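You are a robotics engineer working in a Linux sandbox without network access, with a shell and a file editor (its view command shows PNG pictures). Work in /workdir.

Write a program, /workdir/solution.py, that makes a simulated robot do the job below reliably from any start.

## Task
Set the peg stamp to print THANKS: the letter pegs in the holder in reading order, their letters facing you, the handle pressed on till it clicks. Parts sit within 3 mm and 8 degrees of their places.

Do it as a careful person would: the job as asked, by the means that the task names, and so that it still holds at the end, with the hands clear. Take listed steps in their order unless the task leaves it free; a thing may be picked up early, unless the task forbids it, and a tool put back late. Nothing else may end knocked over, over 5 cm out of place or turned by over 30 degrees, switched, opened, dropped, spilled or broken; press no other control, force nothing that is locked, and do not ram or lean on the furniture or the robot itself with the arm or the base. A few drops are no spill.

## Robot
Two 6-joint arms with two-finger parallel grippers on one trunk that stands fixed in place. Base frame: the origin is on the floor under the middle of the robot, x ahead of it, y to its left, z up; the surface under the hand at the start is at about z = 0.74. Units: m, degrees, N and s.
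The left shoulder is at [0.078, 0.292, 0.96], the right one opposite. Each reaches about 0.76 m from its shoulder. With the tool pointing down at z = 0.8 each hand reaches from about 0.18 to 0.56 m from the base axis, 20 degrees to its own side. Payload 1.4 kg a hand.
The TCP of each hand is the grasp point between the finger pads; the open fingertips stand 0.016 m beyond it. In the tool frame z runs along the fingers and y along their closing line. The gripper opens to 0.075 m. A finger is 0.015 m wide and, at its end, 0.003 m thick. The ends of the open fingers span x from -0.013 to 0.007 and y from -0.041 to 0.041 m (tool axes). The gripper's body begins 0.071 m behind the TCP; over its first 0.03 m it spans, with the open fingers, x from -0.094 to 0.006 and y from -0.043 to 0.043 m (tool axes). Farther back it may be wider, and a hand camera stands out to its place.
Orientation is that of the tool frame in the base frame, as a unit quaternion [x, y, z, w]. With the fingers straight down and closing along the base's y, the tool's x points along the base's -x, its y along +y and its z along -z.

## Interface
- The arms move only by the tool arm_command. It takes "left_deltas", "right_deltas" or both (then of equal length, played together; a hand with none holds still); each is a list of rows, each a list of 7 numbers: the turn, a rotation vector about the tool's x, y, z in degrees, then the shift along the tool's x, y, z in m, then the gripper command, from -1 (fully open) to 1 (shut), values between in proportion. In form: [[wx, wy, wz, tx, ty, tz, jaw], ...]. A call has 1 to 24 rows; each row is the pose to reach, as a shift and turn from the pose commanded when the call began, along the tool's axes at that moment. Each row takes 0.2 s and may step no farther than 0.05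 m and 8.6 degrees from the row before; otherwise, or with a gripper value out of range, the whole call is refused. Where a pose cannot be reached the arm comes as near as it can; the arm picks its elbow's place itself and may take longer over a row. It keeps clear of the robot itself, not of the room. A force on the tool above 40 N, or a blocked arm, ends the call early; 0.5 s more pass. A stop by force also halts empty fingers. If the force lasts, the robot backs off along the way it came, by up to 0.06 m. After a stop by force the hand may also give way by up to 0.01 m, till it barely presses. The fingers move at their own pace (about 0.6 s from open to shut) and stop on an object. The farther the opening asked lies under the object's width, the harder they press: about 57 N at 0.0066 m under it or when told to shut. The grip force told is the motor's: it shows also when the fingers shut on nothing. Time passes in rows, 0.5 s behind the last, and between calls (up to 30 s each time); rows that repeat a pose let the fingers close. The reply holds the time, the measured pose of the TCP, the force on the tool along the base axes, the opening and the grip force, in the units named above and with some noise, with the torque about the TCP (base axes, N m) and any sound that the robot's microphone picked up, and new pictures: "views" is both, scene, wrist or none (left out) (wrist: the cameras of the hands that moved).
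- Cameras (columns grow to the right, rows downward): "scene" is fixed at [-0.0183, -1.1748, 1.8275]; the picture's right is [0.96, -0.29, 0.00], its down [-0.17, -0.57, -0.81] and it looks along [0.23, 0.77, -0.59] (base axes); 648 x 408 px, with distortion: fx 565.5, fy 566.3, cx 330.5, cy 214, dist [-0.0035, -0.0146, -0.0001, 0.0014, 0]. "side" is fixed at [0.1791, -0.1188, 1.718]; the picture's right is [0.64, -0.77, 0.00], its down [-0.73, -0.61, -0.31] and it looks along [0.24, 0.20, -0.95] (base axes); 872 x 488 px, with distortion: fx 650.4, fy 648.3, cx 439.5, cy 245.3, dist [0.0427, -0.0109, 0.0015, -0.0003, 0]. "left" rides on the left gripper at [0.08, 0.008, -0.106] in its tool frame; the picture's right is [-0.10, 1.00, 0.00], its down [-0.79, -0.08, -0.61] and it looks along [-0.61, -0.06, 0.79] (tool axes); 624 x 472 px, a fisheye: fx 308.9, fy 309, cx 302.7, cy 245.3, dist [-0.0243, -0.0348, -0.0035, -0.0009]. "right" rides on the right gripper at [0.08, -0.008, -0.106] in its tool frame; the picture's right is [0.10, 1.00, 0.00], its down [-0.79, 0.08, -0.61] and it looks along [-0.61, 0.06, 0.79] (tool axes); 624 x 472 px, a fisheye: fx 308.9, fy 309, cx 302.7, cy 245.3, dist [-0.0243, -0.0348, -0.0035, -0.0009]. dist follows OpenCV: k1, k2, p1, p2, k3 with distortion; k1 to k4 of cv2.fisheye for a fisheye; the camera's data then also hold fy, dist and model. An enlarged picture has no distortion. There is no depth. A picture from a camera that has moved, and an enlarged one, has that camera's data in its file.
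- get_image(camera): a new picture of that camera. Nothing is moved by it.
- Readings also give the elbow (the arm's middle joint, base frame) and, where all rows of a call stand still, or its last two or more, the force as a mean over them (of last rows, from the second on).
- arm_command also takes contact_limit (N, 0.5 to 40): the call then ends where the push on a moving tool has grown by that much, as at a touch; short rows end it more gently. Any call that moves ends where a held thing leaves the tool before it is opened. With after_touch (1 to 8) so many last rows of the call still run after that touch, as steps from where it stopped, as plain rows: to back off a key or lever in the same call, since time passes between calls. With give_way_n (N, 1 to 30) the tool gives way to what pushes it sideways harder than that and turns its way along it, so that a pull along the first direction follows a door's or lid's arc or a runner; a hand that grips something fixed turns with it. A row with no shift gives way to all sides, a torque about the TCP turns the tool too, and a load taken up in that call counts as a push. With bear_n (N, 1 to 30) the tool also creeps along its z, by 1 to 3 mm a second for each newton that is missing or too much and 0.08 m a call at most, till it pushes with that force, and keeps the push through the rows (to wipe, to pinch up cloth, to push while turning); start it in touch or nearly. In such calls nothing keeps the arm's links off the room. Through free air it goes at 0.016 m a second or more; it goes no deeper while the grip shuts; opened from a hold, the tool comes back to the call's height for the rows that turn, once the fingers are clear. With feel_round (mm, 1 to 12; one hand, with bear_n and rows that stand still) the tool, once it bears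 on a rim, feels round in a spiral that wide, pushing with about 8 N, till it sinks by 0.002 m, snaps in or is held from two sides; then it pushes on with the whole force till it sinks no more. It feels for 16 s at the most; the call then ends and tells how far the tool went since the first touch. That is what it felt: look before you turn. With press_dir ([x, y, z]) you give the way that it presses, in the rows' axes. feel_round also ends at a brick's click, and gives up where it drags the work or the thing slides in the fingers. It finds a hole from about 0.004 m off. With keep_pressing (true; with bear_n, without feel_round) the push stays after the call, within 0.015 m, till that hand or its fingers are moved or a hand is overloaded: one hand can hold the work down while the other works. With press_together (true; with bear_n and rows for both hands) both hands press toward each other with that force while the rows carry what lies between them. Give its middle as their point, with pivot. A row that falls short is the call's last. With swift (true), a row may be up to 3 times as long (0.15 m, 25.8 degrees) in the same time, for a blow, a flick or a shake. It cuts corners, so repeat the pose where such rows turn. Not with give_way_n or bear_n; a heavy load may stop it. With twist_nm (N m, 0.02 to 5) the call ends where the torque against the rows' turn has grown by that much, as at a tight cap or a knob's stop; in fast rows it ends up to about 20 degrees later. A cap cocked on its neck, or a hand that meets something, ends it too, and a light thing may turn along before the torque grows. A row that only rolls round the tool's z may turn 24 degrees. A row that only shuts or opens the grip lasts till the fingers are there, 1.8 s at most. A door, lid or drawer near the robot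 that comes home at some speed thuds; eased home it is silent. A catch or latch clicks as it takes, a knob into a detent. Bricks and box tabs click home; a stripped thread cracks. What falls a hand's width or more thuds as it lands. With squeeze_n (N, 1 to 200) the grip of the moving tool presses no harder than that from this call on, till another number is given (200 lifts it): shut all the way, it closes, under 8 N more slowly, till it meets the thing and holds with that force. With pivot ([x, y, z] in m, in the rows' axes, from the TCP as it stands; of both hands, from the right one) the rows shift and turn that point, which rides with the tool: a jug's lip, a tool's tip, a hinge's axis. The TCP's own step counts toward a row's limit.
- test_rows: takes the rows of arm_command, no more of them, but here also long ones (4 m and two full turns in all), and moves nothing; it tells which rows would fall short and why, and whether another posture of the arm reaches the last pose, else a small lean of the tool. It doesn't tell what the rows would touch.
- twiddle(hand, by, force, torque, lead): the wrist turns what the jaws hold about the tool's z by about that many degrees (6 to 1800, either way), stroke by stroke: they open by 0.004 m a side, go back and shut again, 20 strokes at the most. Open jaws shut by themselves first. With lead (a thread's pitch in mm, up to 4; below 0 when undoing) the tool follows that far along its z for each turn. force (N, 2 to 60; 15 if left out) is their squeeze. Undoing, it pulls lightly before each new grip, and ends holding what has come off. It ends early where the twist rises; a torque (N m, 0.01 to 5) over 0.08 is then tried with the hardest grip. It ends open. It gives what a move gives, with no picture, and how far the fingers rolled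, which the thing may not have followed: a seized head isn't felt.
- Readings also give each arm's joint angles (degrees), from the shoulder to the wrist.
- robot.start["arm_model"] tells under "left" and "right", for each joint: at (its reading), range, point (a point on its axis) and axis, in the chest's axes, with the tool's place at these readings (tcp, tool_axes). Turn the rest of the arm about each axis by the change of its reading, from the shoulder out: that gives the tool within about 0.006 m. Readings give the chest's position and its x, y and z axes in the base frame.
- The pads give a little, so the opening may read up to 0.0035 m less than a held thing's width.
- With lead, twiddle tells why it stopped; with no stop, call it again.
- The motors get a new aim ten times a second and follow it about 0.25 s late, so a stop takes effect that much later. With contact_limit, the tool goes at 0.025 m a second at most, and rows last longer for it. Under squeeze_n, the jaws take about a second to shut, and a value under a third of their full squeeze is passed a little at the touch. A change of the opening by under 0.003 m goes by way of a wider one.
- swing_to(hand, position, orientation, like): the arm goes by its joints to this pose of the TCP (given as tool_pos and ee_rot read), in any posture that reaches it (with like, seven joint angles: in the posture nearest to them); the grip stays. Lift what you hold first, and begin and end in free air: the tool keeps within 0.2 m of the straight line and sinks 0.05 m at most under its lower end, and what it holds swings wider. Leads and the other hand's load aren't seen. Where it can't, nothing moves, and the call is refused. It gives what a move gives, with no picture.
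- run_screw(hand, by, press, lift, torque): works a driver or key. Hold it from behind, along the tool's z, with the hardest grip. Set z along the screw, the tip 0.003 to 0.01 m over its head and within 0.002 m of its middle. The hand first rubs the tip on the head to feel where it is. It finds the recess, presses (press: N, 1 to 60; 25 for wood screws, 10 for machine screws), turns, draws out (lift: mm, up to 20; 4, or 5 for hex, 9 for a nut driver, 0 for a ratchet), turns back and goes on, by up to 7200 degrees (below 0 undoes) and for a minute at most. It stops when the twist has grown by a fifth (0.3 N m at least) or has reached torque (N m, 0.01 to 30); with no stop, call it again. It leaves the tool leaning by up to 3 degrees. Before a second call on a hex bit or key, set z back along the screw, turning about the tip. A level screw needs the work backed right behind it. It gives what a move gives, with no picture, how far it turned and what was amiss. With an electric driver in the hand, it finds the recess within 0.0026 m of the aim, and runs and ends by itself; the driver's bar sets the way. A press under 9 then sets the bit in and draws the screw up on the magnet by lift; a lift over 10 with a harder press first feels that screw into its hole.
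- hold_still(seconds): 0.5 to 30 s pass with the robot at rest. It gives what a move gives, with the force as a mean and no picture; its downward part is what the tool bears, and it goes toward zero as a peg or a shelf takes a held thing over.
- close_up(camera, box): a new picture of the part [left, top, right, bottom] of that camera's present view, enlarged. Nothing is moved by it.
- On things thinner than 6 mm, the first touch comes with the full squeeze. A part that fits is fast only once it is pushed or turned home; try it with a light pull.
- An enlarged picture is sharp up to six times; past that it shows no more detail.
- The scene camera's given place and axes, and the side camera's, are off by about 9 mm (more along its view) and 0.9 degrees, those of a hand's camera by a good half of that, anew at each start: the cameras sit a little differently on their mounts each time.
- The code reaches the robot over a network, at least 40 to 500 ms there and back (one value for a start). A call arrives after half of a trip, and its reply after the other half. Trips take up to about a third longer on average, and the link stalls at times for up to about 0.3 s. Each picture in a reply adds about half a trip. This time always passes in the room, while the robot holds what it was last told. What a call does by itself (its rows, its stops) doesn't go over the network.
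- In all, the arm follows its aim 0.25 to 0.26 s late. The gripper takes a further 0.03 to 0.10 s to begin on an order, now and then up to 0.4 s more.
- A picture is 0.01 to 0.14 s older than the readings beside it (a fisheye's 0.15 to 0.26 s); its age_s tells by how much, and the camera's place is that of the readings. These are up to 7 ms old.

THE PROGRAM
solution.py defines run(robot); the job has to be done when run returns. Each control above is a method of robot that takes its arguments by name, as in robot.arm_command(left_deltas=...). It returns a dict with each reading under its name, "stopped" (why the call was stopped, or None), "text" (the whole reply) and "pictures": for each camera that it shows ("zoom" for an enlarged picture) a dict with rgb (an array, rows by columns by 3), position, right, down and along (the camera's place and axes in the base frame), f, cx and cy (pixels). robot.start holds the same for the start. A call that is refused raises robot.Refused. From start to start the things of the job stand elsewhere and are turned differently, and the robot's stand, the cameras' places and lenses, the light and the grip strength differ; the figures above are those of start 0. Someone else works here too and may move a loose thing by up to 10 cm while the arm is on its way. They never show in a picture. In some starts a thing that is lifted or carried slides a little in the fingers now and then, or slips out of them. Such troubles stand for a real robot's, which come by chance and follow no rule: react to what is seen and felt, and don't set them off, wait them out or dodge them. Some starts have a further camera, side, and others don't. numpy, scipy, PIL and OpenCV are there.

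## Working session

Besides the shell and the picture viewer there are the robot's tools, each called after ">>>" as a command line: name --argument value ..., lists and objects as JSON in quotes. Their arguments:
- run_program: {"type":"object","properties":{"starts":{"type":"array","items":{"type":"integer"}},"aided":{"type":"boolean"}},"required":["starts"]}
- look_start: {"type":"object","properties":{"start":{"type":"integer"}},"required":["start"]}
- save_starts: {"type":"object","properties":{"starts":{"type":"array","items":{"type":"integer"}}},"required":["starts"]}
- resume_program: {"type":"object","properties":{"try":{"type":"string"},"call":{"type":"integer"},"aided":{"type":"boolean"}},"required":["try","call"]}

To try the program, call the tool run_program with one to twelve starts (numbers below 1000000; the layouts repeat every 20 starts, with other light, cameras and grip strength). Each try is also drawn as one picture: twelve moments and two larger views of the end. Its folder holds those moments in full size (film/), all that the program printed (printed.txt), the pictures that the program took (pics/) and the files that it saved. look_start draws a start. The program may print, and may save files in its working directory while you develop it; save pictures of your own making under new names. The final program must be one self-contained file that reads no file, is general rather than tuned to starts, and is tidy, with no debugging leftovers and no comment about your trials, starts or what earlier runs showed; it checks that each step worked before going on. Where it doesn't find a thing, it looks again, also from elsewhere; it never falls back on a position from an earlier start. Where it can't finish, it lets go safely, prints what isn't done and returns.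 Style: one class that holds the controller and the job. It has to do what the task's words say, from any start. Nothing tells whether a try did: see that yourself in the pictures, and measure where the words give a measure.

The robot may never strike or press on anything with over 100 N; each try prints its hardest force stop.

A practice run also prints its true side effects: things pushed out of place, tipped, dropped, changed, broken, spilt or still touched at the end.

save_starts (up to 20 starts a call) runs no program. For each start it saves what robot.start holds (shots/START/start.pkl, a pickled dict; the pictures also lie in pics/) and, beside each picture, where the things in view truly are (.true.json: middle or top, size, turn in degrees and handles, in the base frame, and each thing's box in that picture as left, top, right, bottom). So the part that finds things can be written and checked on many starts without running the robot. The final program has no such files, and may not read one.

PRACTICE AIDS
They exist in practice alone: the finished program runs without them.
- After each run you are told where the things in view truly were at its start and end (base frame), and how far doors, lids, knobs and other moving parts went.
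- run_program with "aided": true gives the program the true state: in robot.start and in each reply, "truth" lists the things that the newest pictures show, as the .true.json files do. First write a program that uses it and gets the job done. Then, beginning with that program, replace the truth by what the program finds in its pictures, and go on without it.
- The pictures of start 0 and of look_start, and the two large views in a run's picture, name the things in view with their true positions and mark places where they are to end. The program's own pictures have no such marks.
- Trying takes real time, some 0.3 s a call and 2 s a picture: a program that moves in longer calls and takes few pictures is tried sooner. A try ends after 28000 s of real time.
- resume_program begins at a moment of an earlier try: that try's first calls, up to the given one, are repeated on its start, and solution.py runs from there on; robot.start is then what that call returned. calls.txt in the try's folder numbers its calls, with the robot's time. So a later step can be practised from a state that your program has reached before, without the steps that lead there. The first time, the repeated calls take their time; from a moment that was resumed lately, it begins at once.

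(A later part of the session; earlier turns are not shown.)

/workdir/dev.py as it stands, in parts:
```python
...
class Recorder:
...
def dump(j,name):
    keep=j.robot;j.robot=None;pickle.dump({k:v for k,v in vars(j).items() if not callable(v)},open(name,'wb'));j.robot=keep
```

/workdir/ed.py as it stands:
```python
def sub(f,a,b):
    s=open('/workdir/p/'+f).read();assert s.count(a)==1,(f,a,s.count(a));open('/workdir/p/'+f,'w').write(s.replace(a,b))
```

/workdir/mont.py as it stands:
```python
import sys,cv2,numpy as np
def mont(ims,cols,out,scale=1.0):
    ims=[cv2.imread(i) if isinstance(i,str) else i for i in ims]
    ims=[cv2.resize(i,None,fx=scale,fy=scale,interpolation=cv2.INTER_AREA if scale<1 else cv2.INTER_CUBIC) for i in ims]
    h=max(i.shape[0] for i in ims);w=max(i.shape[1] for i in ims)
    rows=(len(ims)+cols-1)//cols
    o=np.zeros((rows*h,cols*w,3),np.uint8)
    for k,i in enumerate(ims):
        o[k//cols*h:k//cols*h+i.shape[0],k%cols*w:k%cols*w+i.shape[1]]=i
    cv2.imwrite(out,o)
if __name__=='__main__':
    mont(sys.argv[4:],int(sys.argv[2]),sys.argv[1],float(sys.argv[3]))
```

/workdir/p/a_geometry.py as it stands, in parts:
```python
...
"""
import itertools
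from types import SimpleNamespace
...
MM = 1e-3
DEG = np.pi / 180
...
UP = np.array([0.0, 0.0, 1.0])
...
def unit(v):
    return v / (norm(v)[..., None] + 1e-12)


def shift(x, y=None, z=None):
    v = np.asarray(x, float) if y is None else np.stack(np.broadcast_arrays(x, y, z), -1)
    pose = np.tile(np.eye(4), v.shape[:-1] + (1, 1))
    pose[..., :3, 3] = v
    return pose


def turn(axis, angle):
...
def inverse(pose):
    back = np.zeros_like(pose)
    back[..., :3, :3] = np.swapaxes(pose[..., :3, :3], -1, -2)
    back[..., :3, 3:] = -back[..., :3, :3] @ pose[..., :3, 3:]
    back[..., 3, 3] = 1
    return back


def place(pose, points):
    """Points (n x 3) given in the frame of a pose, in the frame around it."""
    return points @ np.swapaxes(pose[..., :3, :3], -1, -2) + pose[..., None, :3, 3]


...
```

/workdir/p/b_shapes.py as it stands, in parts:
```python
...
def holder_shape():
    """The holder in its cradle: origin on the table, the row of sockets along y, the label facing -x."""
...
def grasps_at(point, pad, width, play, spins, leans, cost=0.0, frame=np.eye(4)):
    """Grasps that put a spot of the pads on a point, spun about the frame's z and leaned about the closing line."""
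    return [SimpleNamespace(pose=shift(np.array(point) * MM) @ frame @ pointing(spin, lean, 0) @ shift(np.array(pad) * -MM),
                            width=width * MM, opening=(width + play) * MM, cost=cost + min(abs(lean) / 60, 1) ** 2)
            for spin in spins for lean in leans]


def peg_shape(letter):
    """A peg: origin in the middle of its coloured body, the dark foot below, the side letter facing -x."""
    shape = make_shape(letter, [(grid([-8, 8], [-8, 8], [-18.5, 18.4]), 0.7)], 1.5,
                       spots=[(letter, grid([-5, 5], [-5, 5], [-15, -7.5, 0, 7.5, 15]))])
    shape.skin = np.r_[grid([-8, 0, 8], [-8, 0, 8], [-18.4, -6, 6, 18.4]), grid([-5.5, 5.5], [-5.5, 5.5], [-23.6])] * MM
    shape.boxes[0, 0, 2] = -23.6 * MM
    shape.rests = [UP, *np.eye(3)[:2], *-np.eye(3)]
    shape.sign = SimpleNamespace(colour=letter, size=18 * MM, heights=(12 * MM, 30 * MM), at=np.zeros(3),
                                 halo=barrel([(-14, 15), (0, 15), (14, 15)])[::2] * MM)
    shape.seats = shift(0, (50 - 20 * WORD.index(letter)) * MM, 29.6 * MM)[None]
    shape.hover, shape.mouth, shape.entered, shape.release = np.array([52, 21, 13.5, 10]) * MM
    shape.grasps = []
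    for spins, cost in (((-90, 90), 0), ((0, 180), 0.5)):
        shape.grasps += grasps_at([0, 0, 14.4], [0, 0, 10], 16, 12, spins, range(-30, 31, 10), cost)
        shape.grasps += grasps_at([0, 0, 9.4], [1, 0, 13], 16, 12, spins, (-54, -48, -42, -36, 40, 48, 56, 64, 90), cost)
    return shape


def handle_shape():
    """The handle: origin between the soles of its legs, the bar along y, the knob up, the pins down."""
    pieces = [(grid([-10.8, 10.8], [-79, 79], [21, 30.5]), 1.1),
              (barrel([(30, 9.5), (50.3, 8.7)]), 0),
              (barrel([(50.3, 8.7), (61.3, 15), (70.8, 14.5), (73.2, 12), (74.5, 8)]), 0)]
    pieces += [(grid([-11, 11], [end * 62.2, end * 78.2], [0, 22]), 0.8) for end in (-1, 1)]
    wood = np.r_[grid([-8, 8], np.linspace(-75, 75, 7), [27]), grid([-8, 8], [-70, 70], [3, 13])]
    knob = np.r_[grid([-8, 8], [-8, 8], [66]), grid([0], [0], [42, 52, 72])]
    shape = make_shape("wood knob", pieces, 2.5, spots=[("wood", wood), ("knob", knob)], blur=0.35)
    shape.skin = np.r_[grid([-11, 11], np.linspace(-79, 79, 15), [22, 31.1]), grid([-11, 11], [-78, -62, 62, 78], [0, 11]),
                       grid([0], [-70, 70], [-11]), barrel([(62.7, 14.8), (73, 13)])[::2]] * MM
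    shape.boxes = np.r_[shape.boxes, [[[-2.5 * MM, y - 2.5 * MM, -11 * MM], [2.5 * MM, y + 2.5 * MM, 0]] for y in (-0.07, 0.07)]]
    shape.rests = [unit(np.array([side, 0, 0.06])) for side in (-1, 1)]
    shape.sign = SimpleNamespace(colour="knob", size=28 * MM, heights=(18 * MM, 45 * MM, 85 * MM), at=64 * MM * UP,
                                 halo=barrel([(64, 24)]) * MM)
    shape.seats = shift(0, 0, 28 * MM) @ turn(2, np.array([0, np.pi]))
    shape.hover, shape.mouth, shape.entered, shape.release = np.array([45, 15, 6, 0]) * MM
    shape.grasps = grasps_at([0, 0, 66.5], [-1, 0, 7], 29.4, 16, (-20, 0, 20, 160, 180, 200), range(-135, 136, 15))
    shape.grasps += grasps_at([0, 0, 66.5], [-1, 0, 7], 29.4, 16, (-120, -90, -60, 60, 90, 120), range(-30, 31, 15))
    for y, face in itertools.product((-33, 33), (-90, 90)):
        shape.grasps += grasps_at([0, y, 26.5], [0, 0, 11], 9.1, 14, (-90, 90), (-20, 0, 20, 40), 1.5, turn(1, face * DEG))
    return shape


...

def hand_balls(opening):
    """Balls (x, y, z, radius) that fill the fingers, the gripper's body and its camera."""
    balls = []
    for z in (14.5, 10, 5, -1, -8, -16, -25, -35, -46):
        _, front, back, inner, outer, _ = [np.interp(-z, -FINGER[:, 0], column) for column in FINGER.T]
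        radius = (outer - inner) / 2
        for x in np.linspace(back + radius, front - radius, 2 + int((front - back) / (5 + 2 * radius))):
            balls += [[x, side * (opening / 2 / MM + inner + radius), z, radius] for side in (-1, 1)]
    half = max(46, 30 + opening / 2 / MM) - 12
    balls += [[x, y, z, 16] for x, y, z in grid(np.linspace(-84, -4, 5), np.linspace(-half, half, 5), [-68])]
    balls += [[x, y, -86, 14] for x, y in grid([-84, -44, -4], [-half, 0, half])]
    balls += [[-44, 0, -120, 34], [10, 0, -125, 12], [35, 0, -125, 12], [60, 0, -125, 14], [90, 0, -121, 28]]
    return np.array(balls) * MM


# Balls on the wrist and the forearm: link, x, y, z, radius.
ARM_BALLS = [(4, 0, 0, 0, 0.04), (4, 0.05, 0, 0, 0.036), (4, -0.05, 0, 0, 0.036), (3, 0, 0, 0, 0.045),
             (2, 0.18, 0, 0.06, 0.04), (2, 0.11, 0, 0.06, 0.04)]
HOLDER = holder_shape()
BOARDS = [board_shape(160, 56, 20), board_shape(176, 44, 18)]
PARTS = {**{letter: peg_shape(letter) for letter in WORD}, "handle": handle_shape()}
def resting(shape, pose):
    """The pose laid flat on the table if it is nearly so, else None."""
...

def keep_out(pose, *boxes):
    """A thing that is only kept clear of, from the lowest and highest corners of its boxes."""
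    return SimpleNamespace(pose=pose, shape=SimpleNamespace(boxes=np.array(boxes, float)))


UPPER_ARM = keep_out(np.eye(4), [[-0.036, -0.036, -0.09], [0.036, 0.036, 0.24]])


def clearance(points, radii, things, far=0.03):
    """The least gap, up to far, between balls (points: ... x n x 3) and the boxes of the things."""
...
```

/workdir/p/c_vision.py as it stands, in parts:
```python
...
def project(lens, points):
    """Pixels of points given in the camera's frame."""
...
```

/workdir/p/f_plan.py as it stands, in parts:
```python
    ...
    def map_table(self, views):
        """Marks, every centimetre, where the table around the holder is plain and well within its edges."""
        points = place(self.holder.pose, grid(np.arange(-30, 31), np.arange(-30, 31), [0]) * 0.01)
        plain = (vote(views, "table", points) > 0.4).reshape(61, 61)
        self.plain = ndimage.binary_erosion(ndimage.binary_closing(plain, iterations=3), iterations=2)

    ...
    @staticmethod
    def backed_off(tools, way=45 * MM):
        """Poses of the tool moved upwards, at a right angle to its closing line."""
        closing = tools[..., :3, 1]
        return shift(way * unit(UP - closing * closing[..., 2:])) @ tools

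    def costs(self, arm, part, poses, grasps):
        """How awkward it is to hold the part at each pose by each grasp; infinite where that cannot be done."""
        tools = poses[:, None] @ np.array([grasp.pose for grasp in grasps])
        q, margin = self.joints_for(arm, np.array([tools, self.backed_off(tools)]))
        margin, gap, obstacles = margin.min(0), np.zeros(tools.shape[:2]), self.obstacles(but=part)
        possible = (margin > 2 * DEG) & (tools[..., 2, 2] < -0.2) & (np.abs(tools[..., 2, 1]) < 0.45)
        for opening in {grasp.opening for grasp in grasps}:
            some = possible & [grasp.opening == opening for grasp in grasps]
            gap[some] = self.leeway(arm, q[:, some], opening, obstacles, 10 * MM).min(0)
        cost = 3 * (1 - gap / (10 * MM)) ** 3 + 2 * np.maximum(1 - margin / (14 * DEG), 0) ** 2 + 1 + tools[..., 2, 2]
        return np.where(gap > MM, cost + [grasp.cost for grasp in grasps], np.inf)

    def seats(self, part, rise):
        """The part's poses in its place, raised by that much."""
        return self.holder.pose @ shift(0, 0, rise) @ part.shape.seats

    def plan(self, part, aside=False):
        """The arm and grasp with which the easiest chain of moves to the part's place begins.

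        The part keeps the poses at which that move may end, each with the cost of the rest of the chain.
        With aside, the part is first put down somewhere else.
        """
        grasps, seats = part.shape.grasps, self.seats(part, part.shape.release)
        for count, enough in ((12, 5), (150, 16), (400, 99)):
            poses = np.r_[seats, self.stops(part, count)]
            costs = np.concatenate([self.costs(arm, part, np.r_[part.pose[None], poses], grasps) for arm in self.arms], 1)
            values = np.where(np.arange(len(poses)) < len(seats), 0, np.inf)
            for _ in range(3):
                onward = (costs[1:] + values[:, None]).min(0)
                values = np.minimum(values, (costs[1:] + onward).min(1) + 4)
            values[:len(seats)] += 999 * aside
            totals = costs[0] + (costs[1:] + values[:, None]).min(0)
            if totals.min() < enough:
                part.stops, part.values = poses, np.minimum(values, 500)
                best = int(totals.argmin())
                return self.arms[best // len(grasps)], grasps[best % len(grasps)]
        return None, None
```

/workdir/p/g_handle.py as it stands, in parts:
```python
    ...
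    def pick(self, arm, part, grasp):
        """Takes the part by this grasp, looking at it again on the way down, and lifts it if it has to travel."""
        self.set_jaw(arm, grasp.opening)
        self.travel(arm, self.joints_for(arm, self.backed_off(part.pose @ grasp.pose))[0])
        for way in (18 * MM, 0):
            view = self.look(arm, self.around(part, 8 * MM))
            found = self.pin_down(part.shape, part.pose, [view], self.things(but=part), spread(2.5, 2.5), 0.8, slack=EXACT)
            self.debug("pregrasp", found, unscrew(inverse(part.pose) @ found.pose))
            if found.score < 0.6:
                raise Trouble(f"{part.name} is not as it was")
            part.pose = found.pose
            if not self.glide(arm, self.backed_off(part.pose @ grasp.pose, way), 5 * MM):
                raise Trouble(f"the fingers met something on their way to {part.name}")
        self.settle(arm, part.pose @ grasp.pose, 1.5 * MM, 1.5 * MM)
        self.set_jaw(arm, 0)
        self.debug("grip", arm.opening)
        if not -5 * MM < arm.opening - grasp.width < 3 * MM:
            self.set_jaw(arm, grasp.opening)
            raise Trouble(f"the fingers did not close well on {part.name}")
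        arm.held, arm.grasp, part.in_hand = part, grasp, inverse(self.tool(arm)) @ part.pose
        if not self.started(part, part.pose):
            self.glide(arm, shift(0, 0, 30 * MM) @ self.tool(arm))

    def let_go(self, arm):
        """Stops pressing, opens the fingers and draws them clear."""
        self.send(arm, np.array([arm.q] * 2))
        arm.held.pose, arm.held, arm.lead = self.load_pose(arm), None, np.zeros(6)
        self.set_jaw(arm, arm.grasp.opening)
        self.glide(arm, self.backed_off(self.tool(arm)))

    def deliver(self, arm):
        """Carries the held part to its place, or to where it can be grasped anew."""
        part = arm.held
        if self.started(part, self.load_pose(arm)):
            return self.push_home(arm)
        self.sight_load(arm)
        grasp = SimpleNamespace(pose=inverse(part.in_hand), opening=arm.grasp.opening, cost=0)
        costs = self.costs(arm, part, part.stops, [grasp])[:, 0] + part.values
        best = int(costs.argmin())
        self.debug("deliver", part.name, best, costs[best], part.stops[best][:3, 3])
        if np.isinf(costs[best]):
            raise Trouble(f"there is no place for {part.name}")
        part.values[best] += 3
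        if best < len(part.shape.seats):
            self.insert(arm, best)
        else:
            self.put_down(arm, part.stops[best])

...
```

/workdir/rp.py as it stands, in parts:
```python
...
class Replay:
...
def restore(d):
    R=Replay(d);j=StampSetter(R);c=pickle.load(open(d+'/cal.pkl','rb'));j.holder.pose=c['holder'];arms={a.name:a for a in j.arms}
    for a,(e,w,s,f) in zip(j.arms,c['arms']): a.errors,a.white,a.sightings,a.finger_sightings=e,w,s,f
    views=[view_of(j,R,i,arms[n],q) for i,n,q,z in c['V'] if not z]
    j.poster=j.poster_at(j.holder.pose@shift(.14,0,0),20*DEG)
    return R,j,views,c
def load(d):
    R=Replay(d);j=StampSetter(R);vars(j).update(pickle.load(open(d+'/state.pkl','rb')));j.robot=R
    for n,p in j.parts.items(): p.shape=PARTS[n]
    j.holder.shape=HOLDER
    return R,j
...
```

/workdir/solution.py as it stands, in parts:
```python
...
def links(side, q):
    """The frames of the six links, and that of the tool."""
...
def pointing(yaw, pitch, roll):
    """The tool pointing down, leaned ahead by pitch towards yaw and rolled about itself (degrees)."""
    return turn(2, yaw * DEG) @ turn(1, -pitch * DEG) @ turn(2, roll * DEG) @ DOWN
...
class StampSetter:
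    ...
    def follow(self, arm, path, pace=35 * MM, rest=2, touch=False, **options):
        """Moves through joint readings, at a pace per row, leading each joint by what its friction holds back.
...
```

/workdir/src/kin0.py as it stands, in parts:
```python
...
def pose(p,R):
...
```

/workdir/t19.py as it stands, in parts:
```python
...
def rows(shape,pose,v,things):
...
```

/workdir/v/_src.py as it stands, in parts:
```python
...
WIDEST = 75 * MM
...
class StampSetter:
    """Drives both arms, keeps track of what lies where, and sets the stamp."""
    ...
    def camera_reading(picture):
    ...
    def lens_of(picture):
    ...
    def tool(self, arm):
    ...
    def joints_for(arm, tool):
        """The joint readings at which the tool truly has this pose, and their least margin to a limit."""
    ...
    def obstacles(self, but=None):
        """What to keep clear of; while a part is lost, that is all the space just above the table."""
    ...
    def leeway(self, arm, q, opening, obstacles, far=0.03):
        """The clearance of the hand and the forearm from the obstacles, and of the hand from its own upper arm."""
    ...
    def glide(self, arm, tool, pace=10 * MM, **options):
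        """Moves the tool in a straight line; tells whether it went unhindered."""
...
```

```bash
cd /workdir && python - <<'E'
from ed import sub
import re
s=open('p/b_shapes.py').read()
# move keep_out / clearance and the hand before the parts
i=s.index('def keep_out(');tail=s[i:];s=s[:i].rstrip()+'\n'
i=s.index('# Balls on the wrist and the forearm')
s=s[:i]+tail.replace('''UPPER_ARM = keep_out(np.eye(4), [[-0.036, -0.036, -0.09], [0.036, 0.036, 0.24]])


''','').rstrip()+'\n\n\n'+s[i:]
s=s.replace('HOLDER = holder_shape()','UPPER_ARM = keep_out(np.eye(4), [[-0.036, -0.036, -0.09], [0.036, 0.036, 0.24]])\nHOLDER = holder_shape()')
open('p/b_shapes.py','w').write(s)
sub('b_shapes.py','''                            width=width * MM, opening=(width + play) * MM, cost=cost + min(abs(lean) / 60, 1) ** 2)
            for spin in spins for lean in leans]
''','''                            width=width * MM, opening=(width + play) * MM, cost=cost + min(abs(lean) / 60, 1) ** 2,
                            spare=False) for spin in spins for lean in leans]


def spare_grasps(shape, grasps):
    """Those grasps whose open fingers clear the shape, marked as only good for getting it out of a tight place."""
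    spares, body = [], keep_out(np.eye(4), *shape.boxes)
    for grasp in grasps:
        balls = hand_balls(grasp.opening)
        if clearance(place(grasp.pose, balls[:, :3]), balls[:, 3], [body]) > 2 * MM:
            spares.append(SimpleNamespace(**{**vars(grasp), "spare": True}))
    return spares
''')
sub('b_shapes.py','''(-54, -48, -42, -36, 40, 48, 56, 64, 90), cost)
''','''(-54, -48, -42, -36, 40, 48, 56, 64, 90), cost)
    spares, spins = [], range(0, 360, 90)
    for z, (play, cost) in itertools.product((-10, 0, 11), ((12, 1), (6, 2))):
        spares += grasps_at([0, 0, z], [0, 0, 13], 16, play, spins, range(-180, 180, 15), cost)
    for spin in spins:
        spares += grasps_at([0, 0, -2.6], [0, 0, 14], 42, 10, [0], range(-180, 180, 15), 3, turn(2, spin * DEG) @ turn(0, np.pi / 2))
    shape.spares = spare_grasps(shape, spares)
''')
sub('b_shapes.py','''    for y, face in itertools.product((-33, 33), (-90, 90)):
        shape.grasps += grasps_at([0, y, 26.5], [0, 0, 11], 9.1, 14, (-90, 90), (-20, 0, 20, 40), 1.5, turn(1, face * DEG))
''','''    leans = range(-180, 180, 15)
    spares = grasps_at([0, 0, 66], [0, 0, 11], 29.4, 12, range(0, 360, 15), range(-135, 136, 15), 2)
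    for end in (-1, 1):
        spares += grasps_at([0, end * 70.2, 9], [0, 0, 11], 16, 12, (0, 180), leans, 1.5)
        for y in (end * 28, end * 42):
            spares += grasps_at([0, y, 25.7], [0, 0, 11], 10, 14, (-90, 90), leans, 1, turn(1, np.pi / 2))
            spares += grasps_at([0, y, 25.7], [0, 0, 11], 21.6, 12, (-90, 90), leans, 1)
    shape.spares = spare_grasps(shape, spares)
''')
sub('b_shapes.py','def hand_balls(opening):','@functools.cache\ndef hand_balls(opening):')
sub('a_geometry.py','import itertools','import functools\nimport itertools')
sub('f_plan.py','''    def backed_off(tools, way=45 * MM):
        """Poses of the tool moved upwards, at a right angle to its closing line."""
        closing = tools[..., :3, 1]
        return shift(way * unit(UP - closing * closing[..., 2:])) @ tools
''','''    def backed_off(tools, straight, way=45 * MM):
        """Poses of the tool drawn straight back, or else upwards at a right angle to its closing line."""
        closing = tools[..., :3, 1]
        ways = np.where(np.array(straight)[..., None], -tools[..., :3, 2], unit(UP - closing * closing[..., 2:]))
        return shift(way * ways) @ tools
''')
sub('f_plan.py','np.array([tools, self.backed_off(tools)]))','np.array([tools, self.backed_off(tools, [grasp.spare for grasp in grasps])]))')
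sub('f_plan.py','''    def seats(self''','''    def arrivals(self, arm, part, stops, grasps):
        """The costs of the grasps at a part's stops, of which the first are its seats."""
        costs = self.costs(arm, part, stops, grasps)
        costs[:len(part.shape.seats), [grasp.spare for grasp in grasps]] = np.inf
        return costs

    def seats(self''')
s=open('p/f_plan.py').read()
s=s[:s.index('        grasps, seats = part.shape.grasps')]+'''        shape, seats = part.shape, self.seats(part, part.shape.release)
        ease = np.minimum(*[self.costs(arm, part, part.pose[None], shape.spares)[0] for arm in self.arms])
        grasps = shape.grasps + [shape.spares[k] for k in np.argsort(ease)[:60] if ease[k] < np.inf]
        first = np.concatenate([self.costs(arm, part, part.pose[None], grasps)[0] for arm in self.arms])
        for count, enough in ((12, 5), (150, 16), (400, 99)):
            stops = np.r_[seats, self.stops(part, count)]
            costs = np.concatenate([self.arrivals(arm, part, stops, grasps) for arm in self.arms], 1)
            values = np.where(np.arange(len(stops)) < len(seats), 0, np.inf)
            for _ in range(3):
                onward = (costs + values[:, None]).min(0)
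                values = np.minimum(values, (costs + onward).min(1) + 4)
            values[:len(seats)] += 999 * aside
            totals = first + (costs + values[:, None]).min(0)
            if totals.min() < enough:
                part.stops, part.values = stops, np.minimum(values, 500)
                best = int(totals.argmin())
                return self.arms[best // len(grasps)], grasps[best % len(grasps)]
        return None, None
'''
open('p/f_plan.py','w').write(s)
sub('g_handle.py','self.backed_off(part.pose @ grasp.pose))[0])','self.backed_off(part.pose @ grasp.pose, grasp.spare))[0])')
sub('g_handle.py','self.backed_off(part.pose @ grasp.pose, way)','self.backed_off(part.pose @ grasp.pose, grasp.spare, way)')
sub('g_handle.py','self.glide(arm, self.backed_off(self.tool(arm)))','self.glide(arm, self.backed_off(self.tool(arm), arm.grasp.spare))')
sub('h_job.py','self.glide(arm, self.backed_off(self.tool(arm)))','self.glide(arm, self.backed_off(self.tool(arm), False))')
sub('g_handle.py','''        grasp = SimpleNamespace(pose=inverse(part.in_hand), opening=arm.grasp.opening, cost=0)
        costs = self.costs(arm, part, part.stops, [grasp])[:, 0] + part.values
''','''        grasp = SimpleNamespace(**{**vars(arm.grasp), "pose": inverse(part.in_hand)})
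        costs = self.arrivals(arm, part, part.stops, [grasp])[:, 0] + part.values
''')
E
cat > t15.py <<'E'
exec(open('rp.py').read())
def desc(j,p):
    t=time.time();arm,g=j.plan(p)
    if arm is None: return 'NONE %.1fs'%(time.time()-t)
    c0=j.costs(arm,p,p.pose[None],[g])[0,0];c=j.arrivals(arm,p,p.stops,[g])[:,0];k=(c+p.values).argmin()
    pit=lambda T:np.degrees(np.arccos(-T[2,2]))
    gap=j.leeway(arm,j.joints_for(arm,p.pose@g.pose)[0],g.opening,j.obstacles(but=p))
    return '%s %s%.0f gap%.0f pit%.0f/%.0f c%.1f+%.1f+%.1f n%d %.1fs'%(arm.name[0],'S'*g.spare,g.width/MM,gap/MM,pit(p.pose@g.pose),pit(p.stops[k]@g.pose),c0,c[k],p.values[k],len(p.stops),time.time()-t)
def state(s):
    d=f'runs/010_start{s}'
    if os.path.exists(d+'/stock.pkl'):
        R,j,views,c=restore(d)
        P,B,j.poster=pickle.load(open(d+'/stock.pkl','rb'))
        for n in P: j.parts[n].pose=P[n];j.parts[n].lost=False
        j.boards=[SimpleNamespace(shape=BOARDS[k],pose=p) for k,p in B];j.map_table(views)
    else:
        R,j=load(f'runs/014_start{s}');j.room=StampSetter(Replay(R.d)).room
    return j
print({n:(len(PARTS[n].grasps),len(PARTS[n].spares)) for n in('T','handle')})
for s in sys.argv[1:]:
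    j=state(s);print('start',s,end=': ')
    for n,p in j.parts.items():
        if n!='handle' and p.pose[2,2]<-.9: p.pose=resting(p.shape,p.pose@turn(0,np.pi)) if resting(p.shape,p.pose@turn(0,np.pi)) is not None else p.pose@turn(0,np.pi)
        r=desc(j,p)
        if n=='handle' or 'S' in r or 'NONE' in r or abs(p.pose[2,2])<.9: print(n,p.pose[:3,3],p.pose[2,2].round(2),r,end=' | ',flush=True)
        p.pose=j.seats(p,0)[0]
    print()
E
(python t15.py 0 2 3 4 7 10 13 14 19 > v/o1.txt 2>&1 &  python t15.py 5 6 8 9 11 12 16 17 > v/o2.txt 2>&1; wait); cat v/o1.txt v/o2.txt
```

```text
{'T': (64, 672), 'handle': (144, 408)}
start 0: handle [0.51 0.06 0.75] 1.0 l 29 gap30 pit15/15 c0.1+0.1+0.0 n11 0.6s | /workdir/t15.py:6: RuntimeWarning: invalid value encountered in arccos
  pit=lambda T:np.degrees(np.arccos(-T[2,2]))

start 2: A [ 0.47 -0.31  0.76] -0.28 r S42 gap5 pit36/nan c3.7+3.2+12.0 n401 5.1s | handle [0.52 0.1  0.75] 0.06 l 29 gap4 pit33/33 c1.9+1.9+6.9 n152 3.7s | 
start 3: handle [ 0.49 -0.16  0.76] -0.05 r 29 gap3 pit33/60 c2.3+1.5+0.0 n14 0.6s | 
start 4: handle [0.65 0.03 0.75] 0.31 r S10 gap2 pit48/45 c4.1+2.5+7.0 n141 2.2s | 
start 7: handle [0.54 0.15 0.75] 0.58 l S29 gap3 pit35/3 c4.4+3.0+7.0 n152 3.2s | 
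start 10: handle [ 0.51 -0.01  0.75] 0.06 r S10 gap7 pit3/3 c1.1+1.1+7.0 n152 3.3s | 
start 13: K [ 0.67 -0.04  0.76] 1.0 NONE 4.1s | handle [0.64 0.1  0.77] -0.09 l S16 gap12 pit25/33 c2.8+3.3+7.0 n141 2.2s | 
start 14: handle [ 0.58 -0.03  0.77] -0.27 l S10 gap4 pit41/30 c2.0+1.9+6.9 n143 2.3s | 
start 19: handle [0.32 0.04 0.75] 0.06 r S10 gap7 pit3/3 c1.1+1.5+7.0 n152 4.0s | 
{'T': (64, 672), 'handle': (144, 408)}
start 5: handle [0.34 0.24 0.75] 0.06 l S10 gap7 pit3/3 c1.1+1.1+6.9 n147 4.1s | /workdir/t15.py:6: RuntimeWarning: invalid value encountered in arccos
  pit=lambda T:np.degrees(np.arccos(-T[2,2]))

start 6: handle [0.46 0.06 0.77] -0.29 l S10 gap6 pit20/3 c2.2+2.1+6.9 n77 3.4s | 
start 8: handle [ 0.48 -0.04  0.75] 0.06 r 29 gap4 pit18/18 c2.0+1.6+6.9 n130 4.5s | 
start 9: handle [ 0.46 -0.19  0.75] 0.06 r 29 gap4 pit18/18 c1.6+1.6+6.9 n133 3.9s | 
start 11: handle [ 0.61 -0.12  0.75] 0.32 r S10 gap8 pit19/3 c2.1+2.1+6.9 n152 3.5s | 
start 12: handle [0.27 0.13 0.75] 0.06 r 29 gap6 pit3/3 c1.2+1.2+7.0 n124 3.7s | 
start 16: handle [ 0.5  -0.02  0.75] 0.48 r S29 gap1 pit28/3 c5.3+3.0+7.5 n402 13.8s | 
start 17: handle [0.53 0.24 0.75] 0.06 l 29 gap4 pit18/18 c1.6+1.6+6.9 n152 4.3s | 
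```

```bash
cd /workdir && cat > t20.py <<'E'
src=open('t15.py').read();exec(src[:src.index('print({n')])
for s,n in ((4,'handle'),(7,'handle'),(16,'handle'),(13,'K')):
    j=state(s);p=j.parts[n]
    if n=='K': p.pose=resting(p.shape,p.pose@turn(0,np.pi))
    for m in j.parts.values():
        if m is not p and m.name!='handle': m.pose=j.seats(m,0)[0]
    print(s,n,'axes',p.pose[:3,:3].T.round(2).tolist(),'at',p.pose[:3,3],'boards',[b.pose[:2,3].round(3).tolist() for b in j.boards])
    G=[g for g in p.shape.spares+p.shape.grasps if abs(g.width-.016)<1e-4];tools=p.pose@np.array([g.pose for g in G]);rows=[]
    for arm in j.arms:
        q,m=j.joints_for(arm,np.array([tools,j.backed_off(tools,[g.spare for g in G])]))
        for k in np.flatnonzero((m.min(0)>-10*DEG)&(tools[:,2,2]<-.1)&(abs(tools[:,2,1])<.45)):
            b=j.balls(arm,q[:,k],G[k].opening);gs=[clearance(*b,[o]).min() for o in j.obstacles(but=p)];o=int(np.argmin(gs));ob=j.obstacles(but=p)[o]
            per=clearance(b[0][:,:,None],b[1][:,None],[ob]).min(0).argmin()
            rows.append((min(min(gs)/MM,m[:,k].min()/DEG),'%s g%d pit%.0f m%.0f q%s gap%.0f %s ball%s'%(arm.name[0],k,np.degrees(np.arccos(-tools[k,2,2])),m[:,k].min()/DEG,(q[0,k]/DEG).round(),min(gs)/MM,'poster' if ob is j.poster else getattr(ob.shape,'colour','room'),(place(inverse(tools[k]),b[0][0])[per]/MM).round())))
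    for r in sorted(rows,reverse=True)[:5]: print('     ',r[1])
E
python t20.py
```

```text
4 handle axes [[-0.31, 0.06, 0.95], [-0.2, -0.98, -0.0], [0.93, -0.19, 0.31]] at [0.65 0.03 0.75] boards [[0.519, 0.251], [0.621, 0.064], [0.521, -0.121]]
      l g44 pit48 m14 q[ 34.  79.  38.  16. 106.  14.] gap-7 holder ball[  90.    0. -121.]
      r g44 pit48 m29 q[ 30.  71.  53.  15. 119.  33.] gap-7 holder ball[  90.   -0. -121.]
      l g20 pit48 m41 q[20. 66. 65. -1. 96.  4.] gap-24 T ball[  90.    0. -121.]
      l g21 pit63 m51 q[ 21.  63.  84. -32.  98.   2.] gap-37 room ball[  90.    0. -121.]
      l g45 pit63 m42 q[ 35.  71.  66. -20. 111.  10.] gap-37 room ball[  90.    0. -121.]
7 handle axes [[-0.57, -0.1, 0.82], [0.16, -0.99, -0.01], [0.81, 0.13, 0.58]] at [0.54 0.15 0.75] boards [[0.422, 0.3], [0.422, -0.071], [0.522, 0.114]]
      l g20 pit65 m26 q[ 17.  47. 129. -60. 114.   8.] gap-42 room ball[  90.    0. -121.]
      l g44 pit65 m46 q[ 34.  54. 106. -40. 129.  18.] gap-42 room ball[  90.    0. -121.]
      r g44 pit65 m52 q[ 46.  65.  80. -28. 123.  17.] gap-42 room ball[  90.   -0. -121.]
      r g21 pit80 m9 q[ 58.  93.  33. -24. 139.  11.] gap-74 room ball[  90.   -0. -121.]
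      l g45 pit80 m13 q[ 37.  63. 109. -71. 135.   6.] gap-75 room ball[  90.    0. -121.]
16 handle axes [[-0.47, -0.08, 0.88], [0.16, -0.99, -0.0], [0.87, 0.14, 0.48]] at [ 0.5  -0.02  0.75] boards [[0.357, 0.198], [0.456, 0.014], [0.356, -0.172]]
      l g30 pit28 m-5 q[  50.   72.   50.   39.  114. -123.] gap2 brown ball[-26. -19. -16.]
      l g29 pit43 m-7 q[  53.   70.   64.   19.  128. -125.] gap-12 brown ball[-84.  34. -68.]
      l g44 pit58 m38 q[ 50.  66.  67.   4. 138.  43.] gap-25 room ball[  90.    0. -121.]
      r g44 pit58 m39 q[ 30.  44. 121. -48. 106.  13.] gap-25 room ball[  90.   -0. -121.]
      l g20 pit58 m44 q[ 40.  46. 111. -28. 131.  33.] gap-28 holder ball[  90.   -0. -121.]
13 K axes [[0.94, -0.34, 0.0], [0.34, 0.94, 0.0], [-0.0, 0.0, 1.0]] at [ 0.67 -0.04  0.76] boards [[0.53, 0.305], [0.532, -0.067], [0.664, 0.147]]
      l g628 pit56 m17 q[31. 77. 42.  5. 98.  5.] gap-3 holder ball[  90.    0. -121.]
      r g628 pit56 m-2 q[ 31.  82.  28.  27. 131.  34.] gap-3 holder ball[  90.    0. -121.]
      r g520 pit60 m2 q[ 13.  84.  26.  27.  44. -38.] gap-4 room ball[  90.   -0. -121.]
      r g424 pit60 m2 q[ 13.  84.  26.  27.  44. -38.] gap-4 room ball[  90.   -0. -121.]
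      r g496 pit60 m16 q[ 32.  78.  40.  16. 134.  32.] gap-8 holder ball[  90.    0. -121.]
```

```bash
cd /workdir && cat > e9.py <<'E'
def run(robot):
    r=Recorder(robot);j=StampSetter(r);L,Rr=j.arms
    def go(arm,T):
        q,m=j.joints_for(arm,T);print(m/DEG);j.follow(arm,np.linspace(arm.q,q,60),rest=4)
    go(L,shift(.40,.17,.92)@pointing(0,0,0))
    go(Rr,shift(.33,-.04,1.02)@pointing(90,50,0))
    out=[]
    for roll in (0,90,45):
        go(L,shift(.40-.1*(roll==90),.17+.07*(roll>0),.92)@pointing(0,0,roll))
        p=r.close_up(camera='right',box=[130,60,490,420])['pictures']['zoom']
        out.append((p,links(1,L.q)[-1]))
    pickle.dump(out,open('cam.pkl','wb'))
E
cat p/[a-z]_*.py dev.py e9.py > solution.py
```

```text
(no output)
```

>>> run_program --starts '[1]' --aided true

```text
start 1: the program ran to its end; ended at 17 s after 10 calls; force stops 0; side effects: none; picture: runs/016_start1/film.png
truly, at the start (base frame, m): letter peg middle [0.322, -0.054, 0.761], turned 19.0 degrees; letter peg middle [0.506, -0.116, 0.761], turned 58.0 degrees; letter peg middle [0.49, 0.14, 0.761], turned -40.0 degrees; letter peg middle [0.277, 0.328, 0.761], turned -68.0 degrees; letter peg middle [0.257, 0.122, 0.761], turned -13.0 degrees; letter peg middle [0.257, -0.09, 0.761], turned 45.0 degrees; stamp handle middle [0.462, 0.021, 0.79], turned -99.0 degrees; letter rack middle [0.375, -0.12, 0.75], turned -90.0 degrees; peg holder middle [0.375, 0.065, 0.758], turned -90.0 degrees; letter rack middle [0.375, 0.25, 0.75], turned -90.0 degrees; handle rest middle [0.462, 0.021, 0.749], turned -99.0 degrees; pink postal box right inner wall middle [0.323, 0.468, 0.741], turned to 0.0 degrees (shut 90.0, open 0.0); dispenser rod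 middle [0.472, -0.391, 0.766], turned -57.0 degrees; pink postal box right wall top middle [0.323, 0.494, 0.741], turned to 0.0 degrees (shut 90.0, open 0.0); leaflet middle [0.664, 0.065, 0.873], turned -90.0 degrees; pink postal box right outer wall middle [0.323, 0.52, 0.741], turned to 0.0 degrees (shut 90.0, open 0.0)
truly, at the end (base frame, m): letter peg middle [0.322, -0.054, 0.761], turned 19.0 degrees; letter peg middle [0.506, -0.116, 0.761], turned 58.0 degrees; letter peg middle [0.49, 0.14, 0.761], turned -40.0 degrees; letter peg middle [0.277, 0.328, 0.761], turned -68.0 degrees; letter peg middle [0.257, 0.122, 0.761], turned -13.0 degrees; letter peg middle [0.257, -0.09, 0.761], turned 45.0 degrees; stamp handle middle [0.462, 0.021, 0.79], turned -99.0 degrees; letter rack middle [0.375, 0.25, 0.75], turned -90.0 degrees; peg holder middle [0.375, 0.065, 0.758], turned -90.0 degrees; letter rack middle [0.375, -0.12, 0.75], turned -90.0 degrees; handle rest middle [0.462, 0.021, 0.749], turned -99.0 degrees; pink postal box right inner wall middle [0.323, 0.468, 0.741], turned to 0.0 degrees (shut 90.0, open 0.0); pink postal box right wall top middle [0.323, 0.494, 0.741], turned to 0.0 degrees (shut 90.0, open 0.0); leaflet middle [0.664, 0.065, 0.873], turned -90.0 degrees; pink postal box right back ear middle [0.399, 0.524, 0.741], turned to 0.0 degrees (shut 90.0, open 0.0); pink postal box right outer wall middle [0.323, 0.52, 0.741], turned to 0.0 degrees (shut 90.0, open 0.0)
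truly, parts that move: pink postal box right inner wall turns from 90 (shut) to 0 (open) degrees: 0 at the start, 0 to 0 on the way, 0 at the end; pink postal box right wall top turns from 90 (shut) to 0 (open) degrees: 0 at the start, 0 to 0 on the way, 0 at the end; pink postal box right outer wall turns from 90 (shut) to 0 (open) degrees: 0 at the start, 0 to 0 on the way, 0 at the end; pink postal box right back ear turns from 90 (shut) to 0 (open) degrees: 0 at the start, 0 to 0 on the way, 0 at the end; pink postal box right front ear turns from 90 (shut) to 0 (open) degrees: -0 at the start, -0 to -0 on the way, -0 at the end
17.86243556143105
43.554483387714924
17.86243556143105
24.185925165709676
21.46565536329673
```

```bash
cd /workdir && cat > t30.py <<'E'
exec(open('rp.py').read())
ims=[]
for p,T in pickle.load(open('runs/016_start1/cam.pkl','rb')):
    lens=StampSetter.lens_of(p);C=StampSetter.camera_reading(p);im=p['rgb'][...,::-1].copy()
    im=np.clip(255*(im/255.)**.6,0,255).astype(np.uint8)
    B=np.r_[hand_balls(WIDEST),[[.08,.008,-.106,.002]]];loc=place(inverse(C)@T,B[:,:3]);uv=project(lens,loc)
    for u,l,b in zip(uv,loc,B):
        if b[2]<-.1 or b[2]>.012 or b[0]>-.01 and b[2]<-.06: cv2.circle(im,tuple(u.astype(int)),int(lens.f*b[3]/l[2]),(0,255,0),1)
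    print(place(inverse(T),C[None,:3,3]))
    ims.append(im)
mont(ims,3,'v/m.png',.85)
E
python t30.py
```

```text
[[ 0.06 -0.34 -0.1 ]]
[[ 0.41 -0.04 -0.11]]
[[ 0.33 -0.25 -0.1 ]]
```

View /workdir/v/m.png

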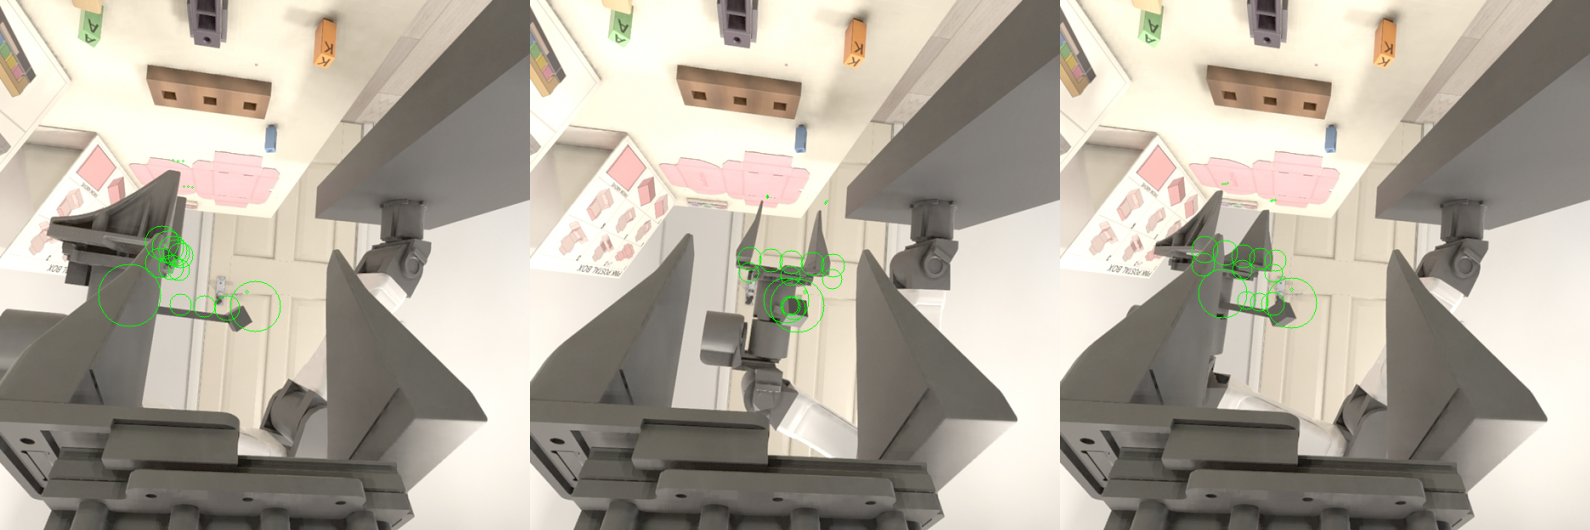

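```bash
cd /workdir && python - <<'E'
from ed import sub
sub('b_shapes.py','''[60, 0, -125, 14], [90, 0, -121, 28]]''','''[60, 0, -125, 14]]
    balls += [[87, side * 9, -116, 20] for side in (-1, 1)]''')
sub('b_shapes.py','''    for spin in spins:
        spares += grasps_at([0, 0, -2.6]''','''    for spin in spins:
        spares += grasps_at([0, 0, 12], [0, 0, 13], 16, 16, (spin - 20, spin + 20), range(-60, 61, 6), 3)
        spares += grasps_at([0, 0, -2.6]''')
sub('f_plan.py','''        q, margin = self.joints_for(arm, np.array([tools, self.backed_off(tools, [grasp.spare for grasp in grasps])]))
''','''        spare = [grasp.spare for grasp in grasps]
        q, margin = self.joints_for(arm, np.array([tools, self.backed_off(tools, spare)]))
''')
sub('f_plan.py','(np.abs(tools[..., 2, 1]) < 0.45)','(np.abs(tools[..., 2, 1]) < np.where(spare, 0.75, 0.45))')
E
(python t15.py 2 4 7 13  > v/o1.txt 2>&1 &  python t15.py 14 6 11 16 > v/o2.txt 2>&1; wait); cat v/o1.txt v/o2.txt | grep -v -e Warn -e lambda
```

```text
{'T': (64, 840), 'handle': (144, 408)}
handle [0.52 0.1  0.75] 0.06 l 29 gap4 pit33/33 c1.9+1.9+6.9 n152 3.6s | 
start 4: handle [0.65 0.03 0.75] 0.31 r S10 gap2 pit48/45 c4.1+2.5+7.0 n141 2.2s | 
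start 7: handle [0.54 0.15 0.75] 0.58 l S10 gap8 pit35/3 c1.2+1.1+7.0 n152 3.6s | 
start 13: K [ 0.67 -0.04  0.76] 1.0 r S16 gap4 pit60/60 c4.7+3.2+4.1 n151 1.6s | handle [0.64 0.1  0.77] -0.09 l S16 gap12 pit25/33 c2.8+3.3+7.0 n142 2.1s | 
{'T': (64, 840), 'handle': (144, 408)}
start 14: handle [ 0.58 -0.03  0.77] -0.27 l S10 gap4 pit41/30 c2.0+1.9+6.9 n143 2.4s | 
start 6: handle [0.46 0.06 0.77] -0.29 l S10 gap6 pit20/3 c2.2+2.1+6.9 n77 2.7s | 
start 11: handle [ 0.61 -0.12  0.75] 0.32 r S10 gap8 pit19/3 c2.1+2.1+6.9 n152 2.5s | 
start 16: handle [ 0.5  -0.02  0.75] 0.48 r S10 gap8 pit28/3 c1.1+1.3+8.4 n140 4.0s | 
```

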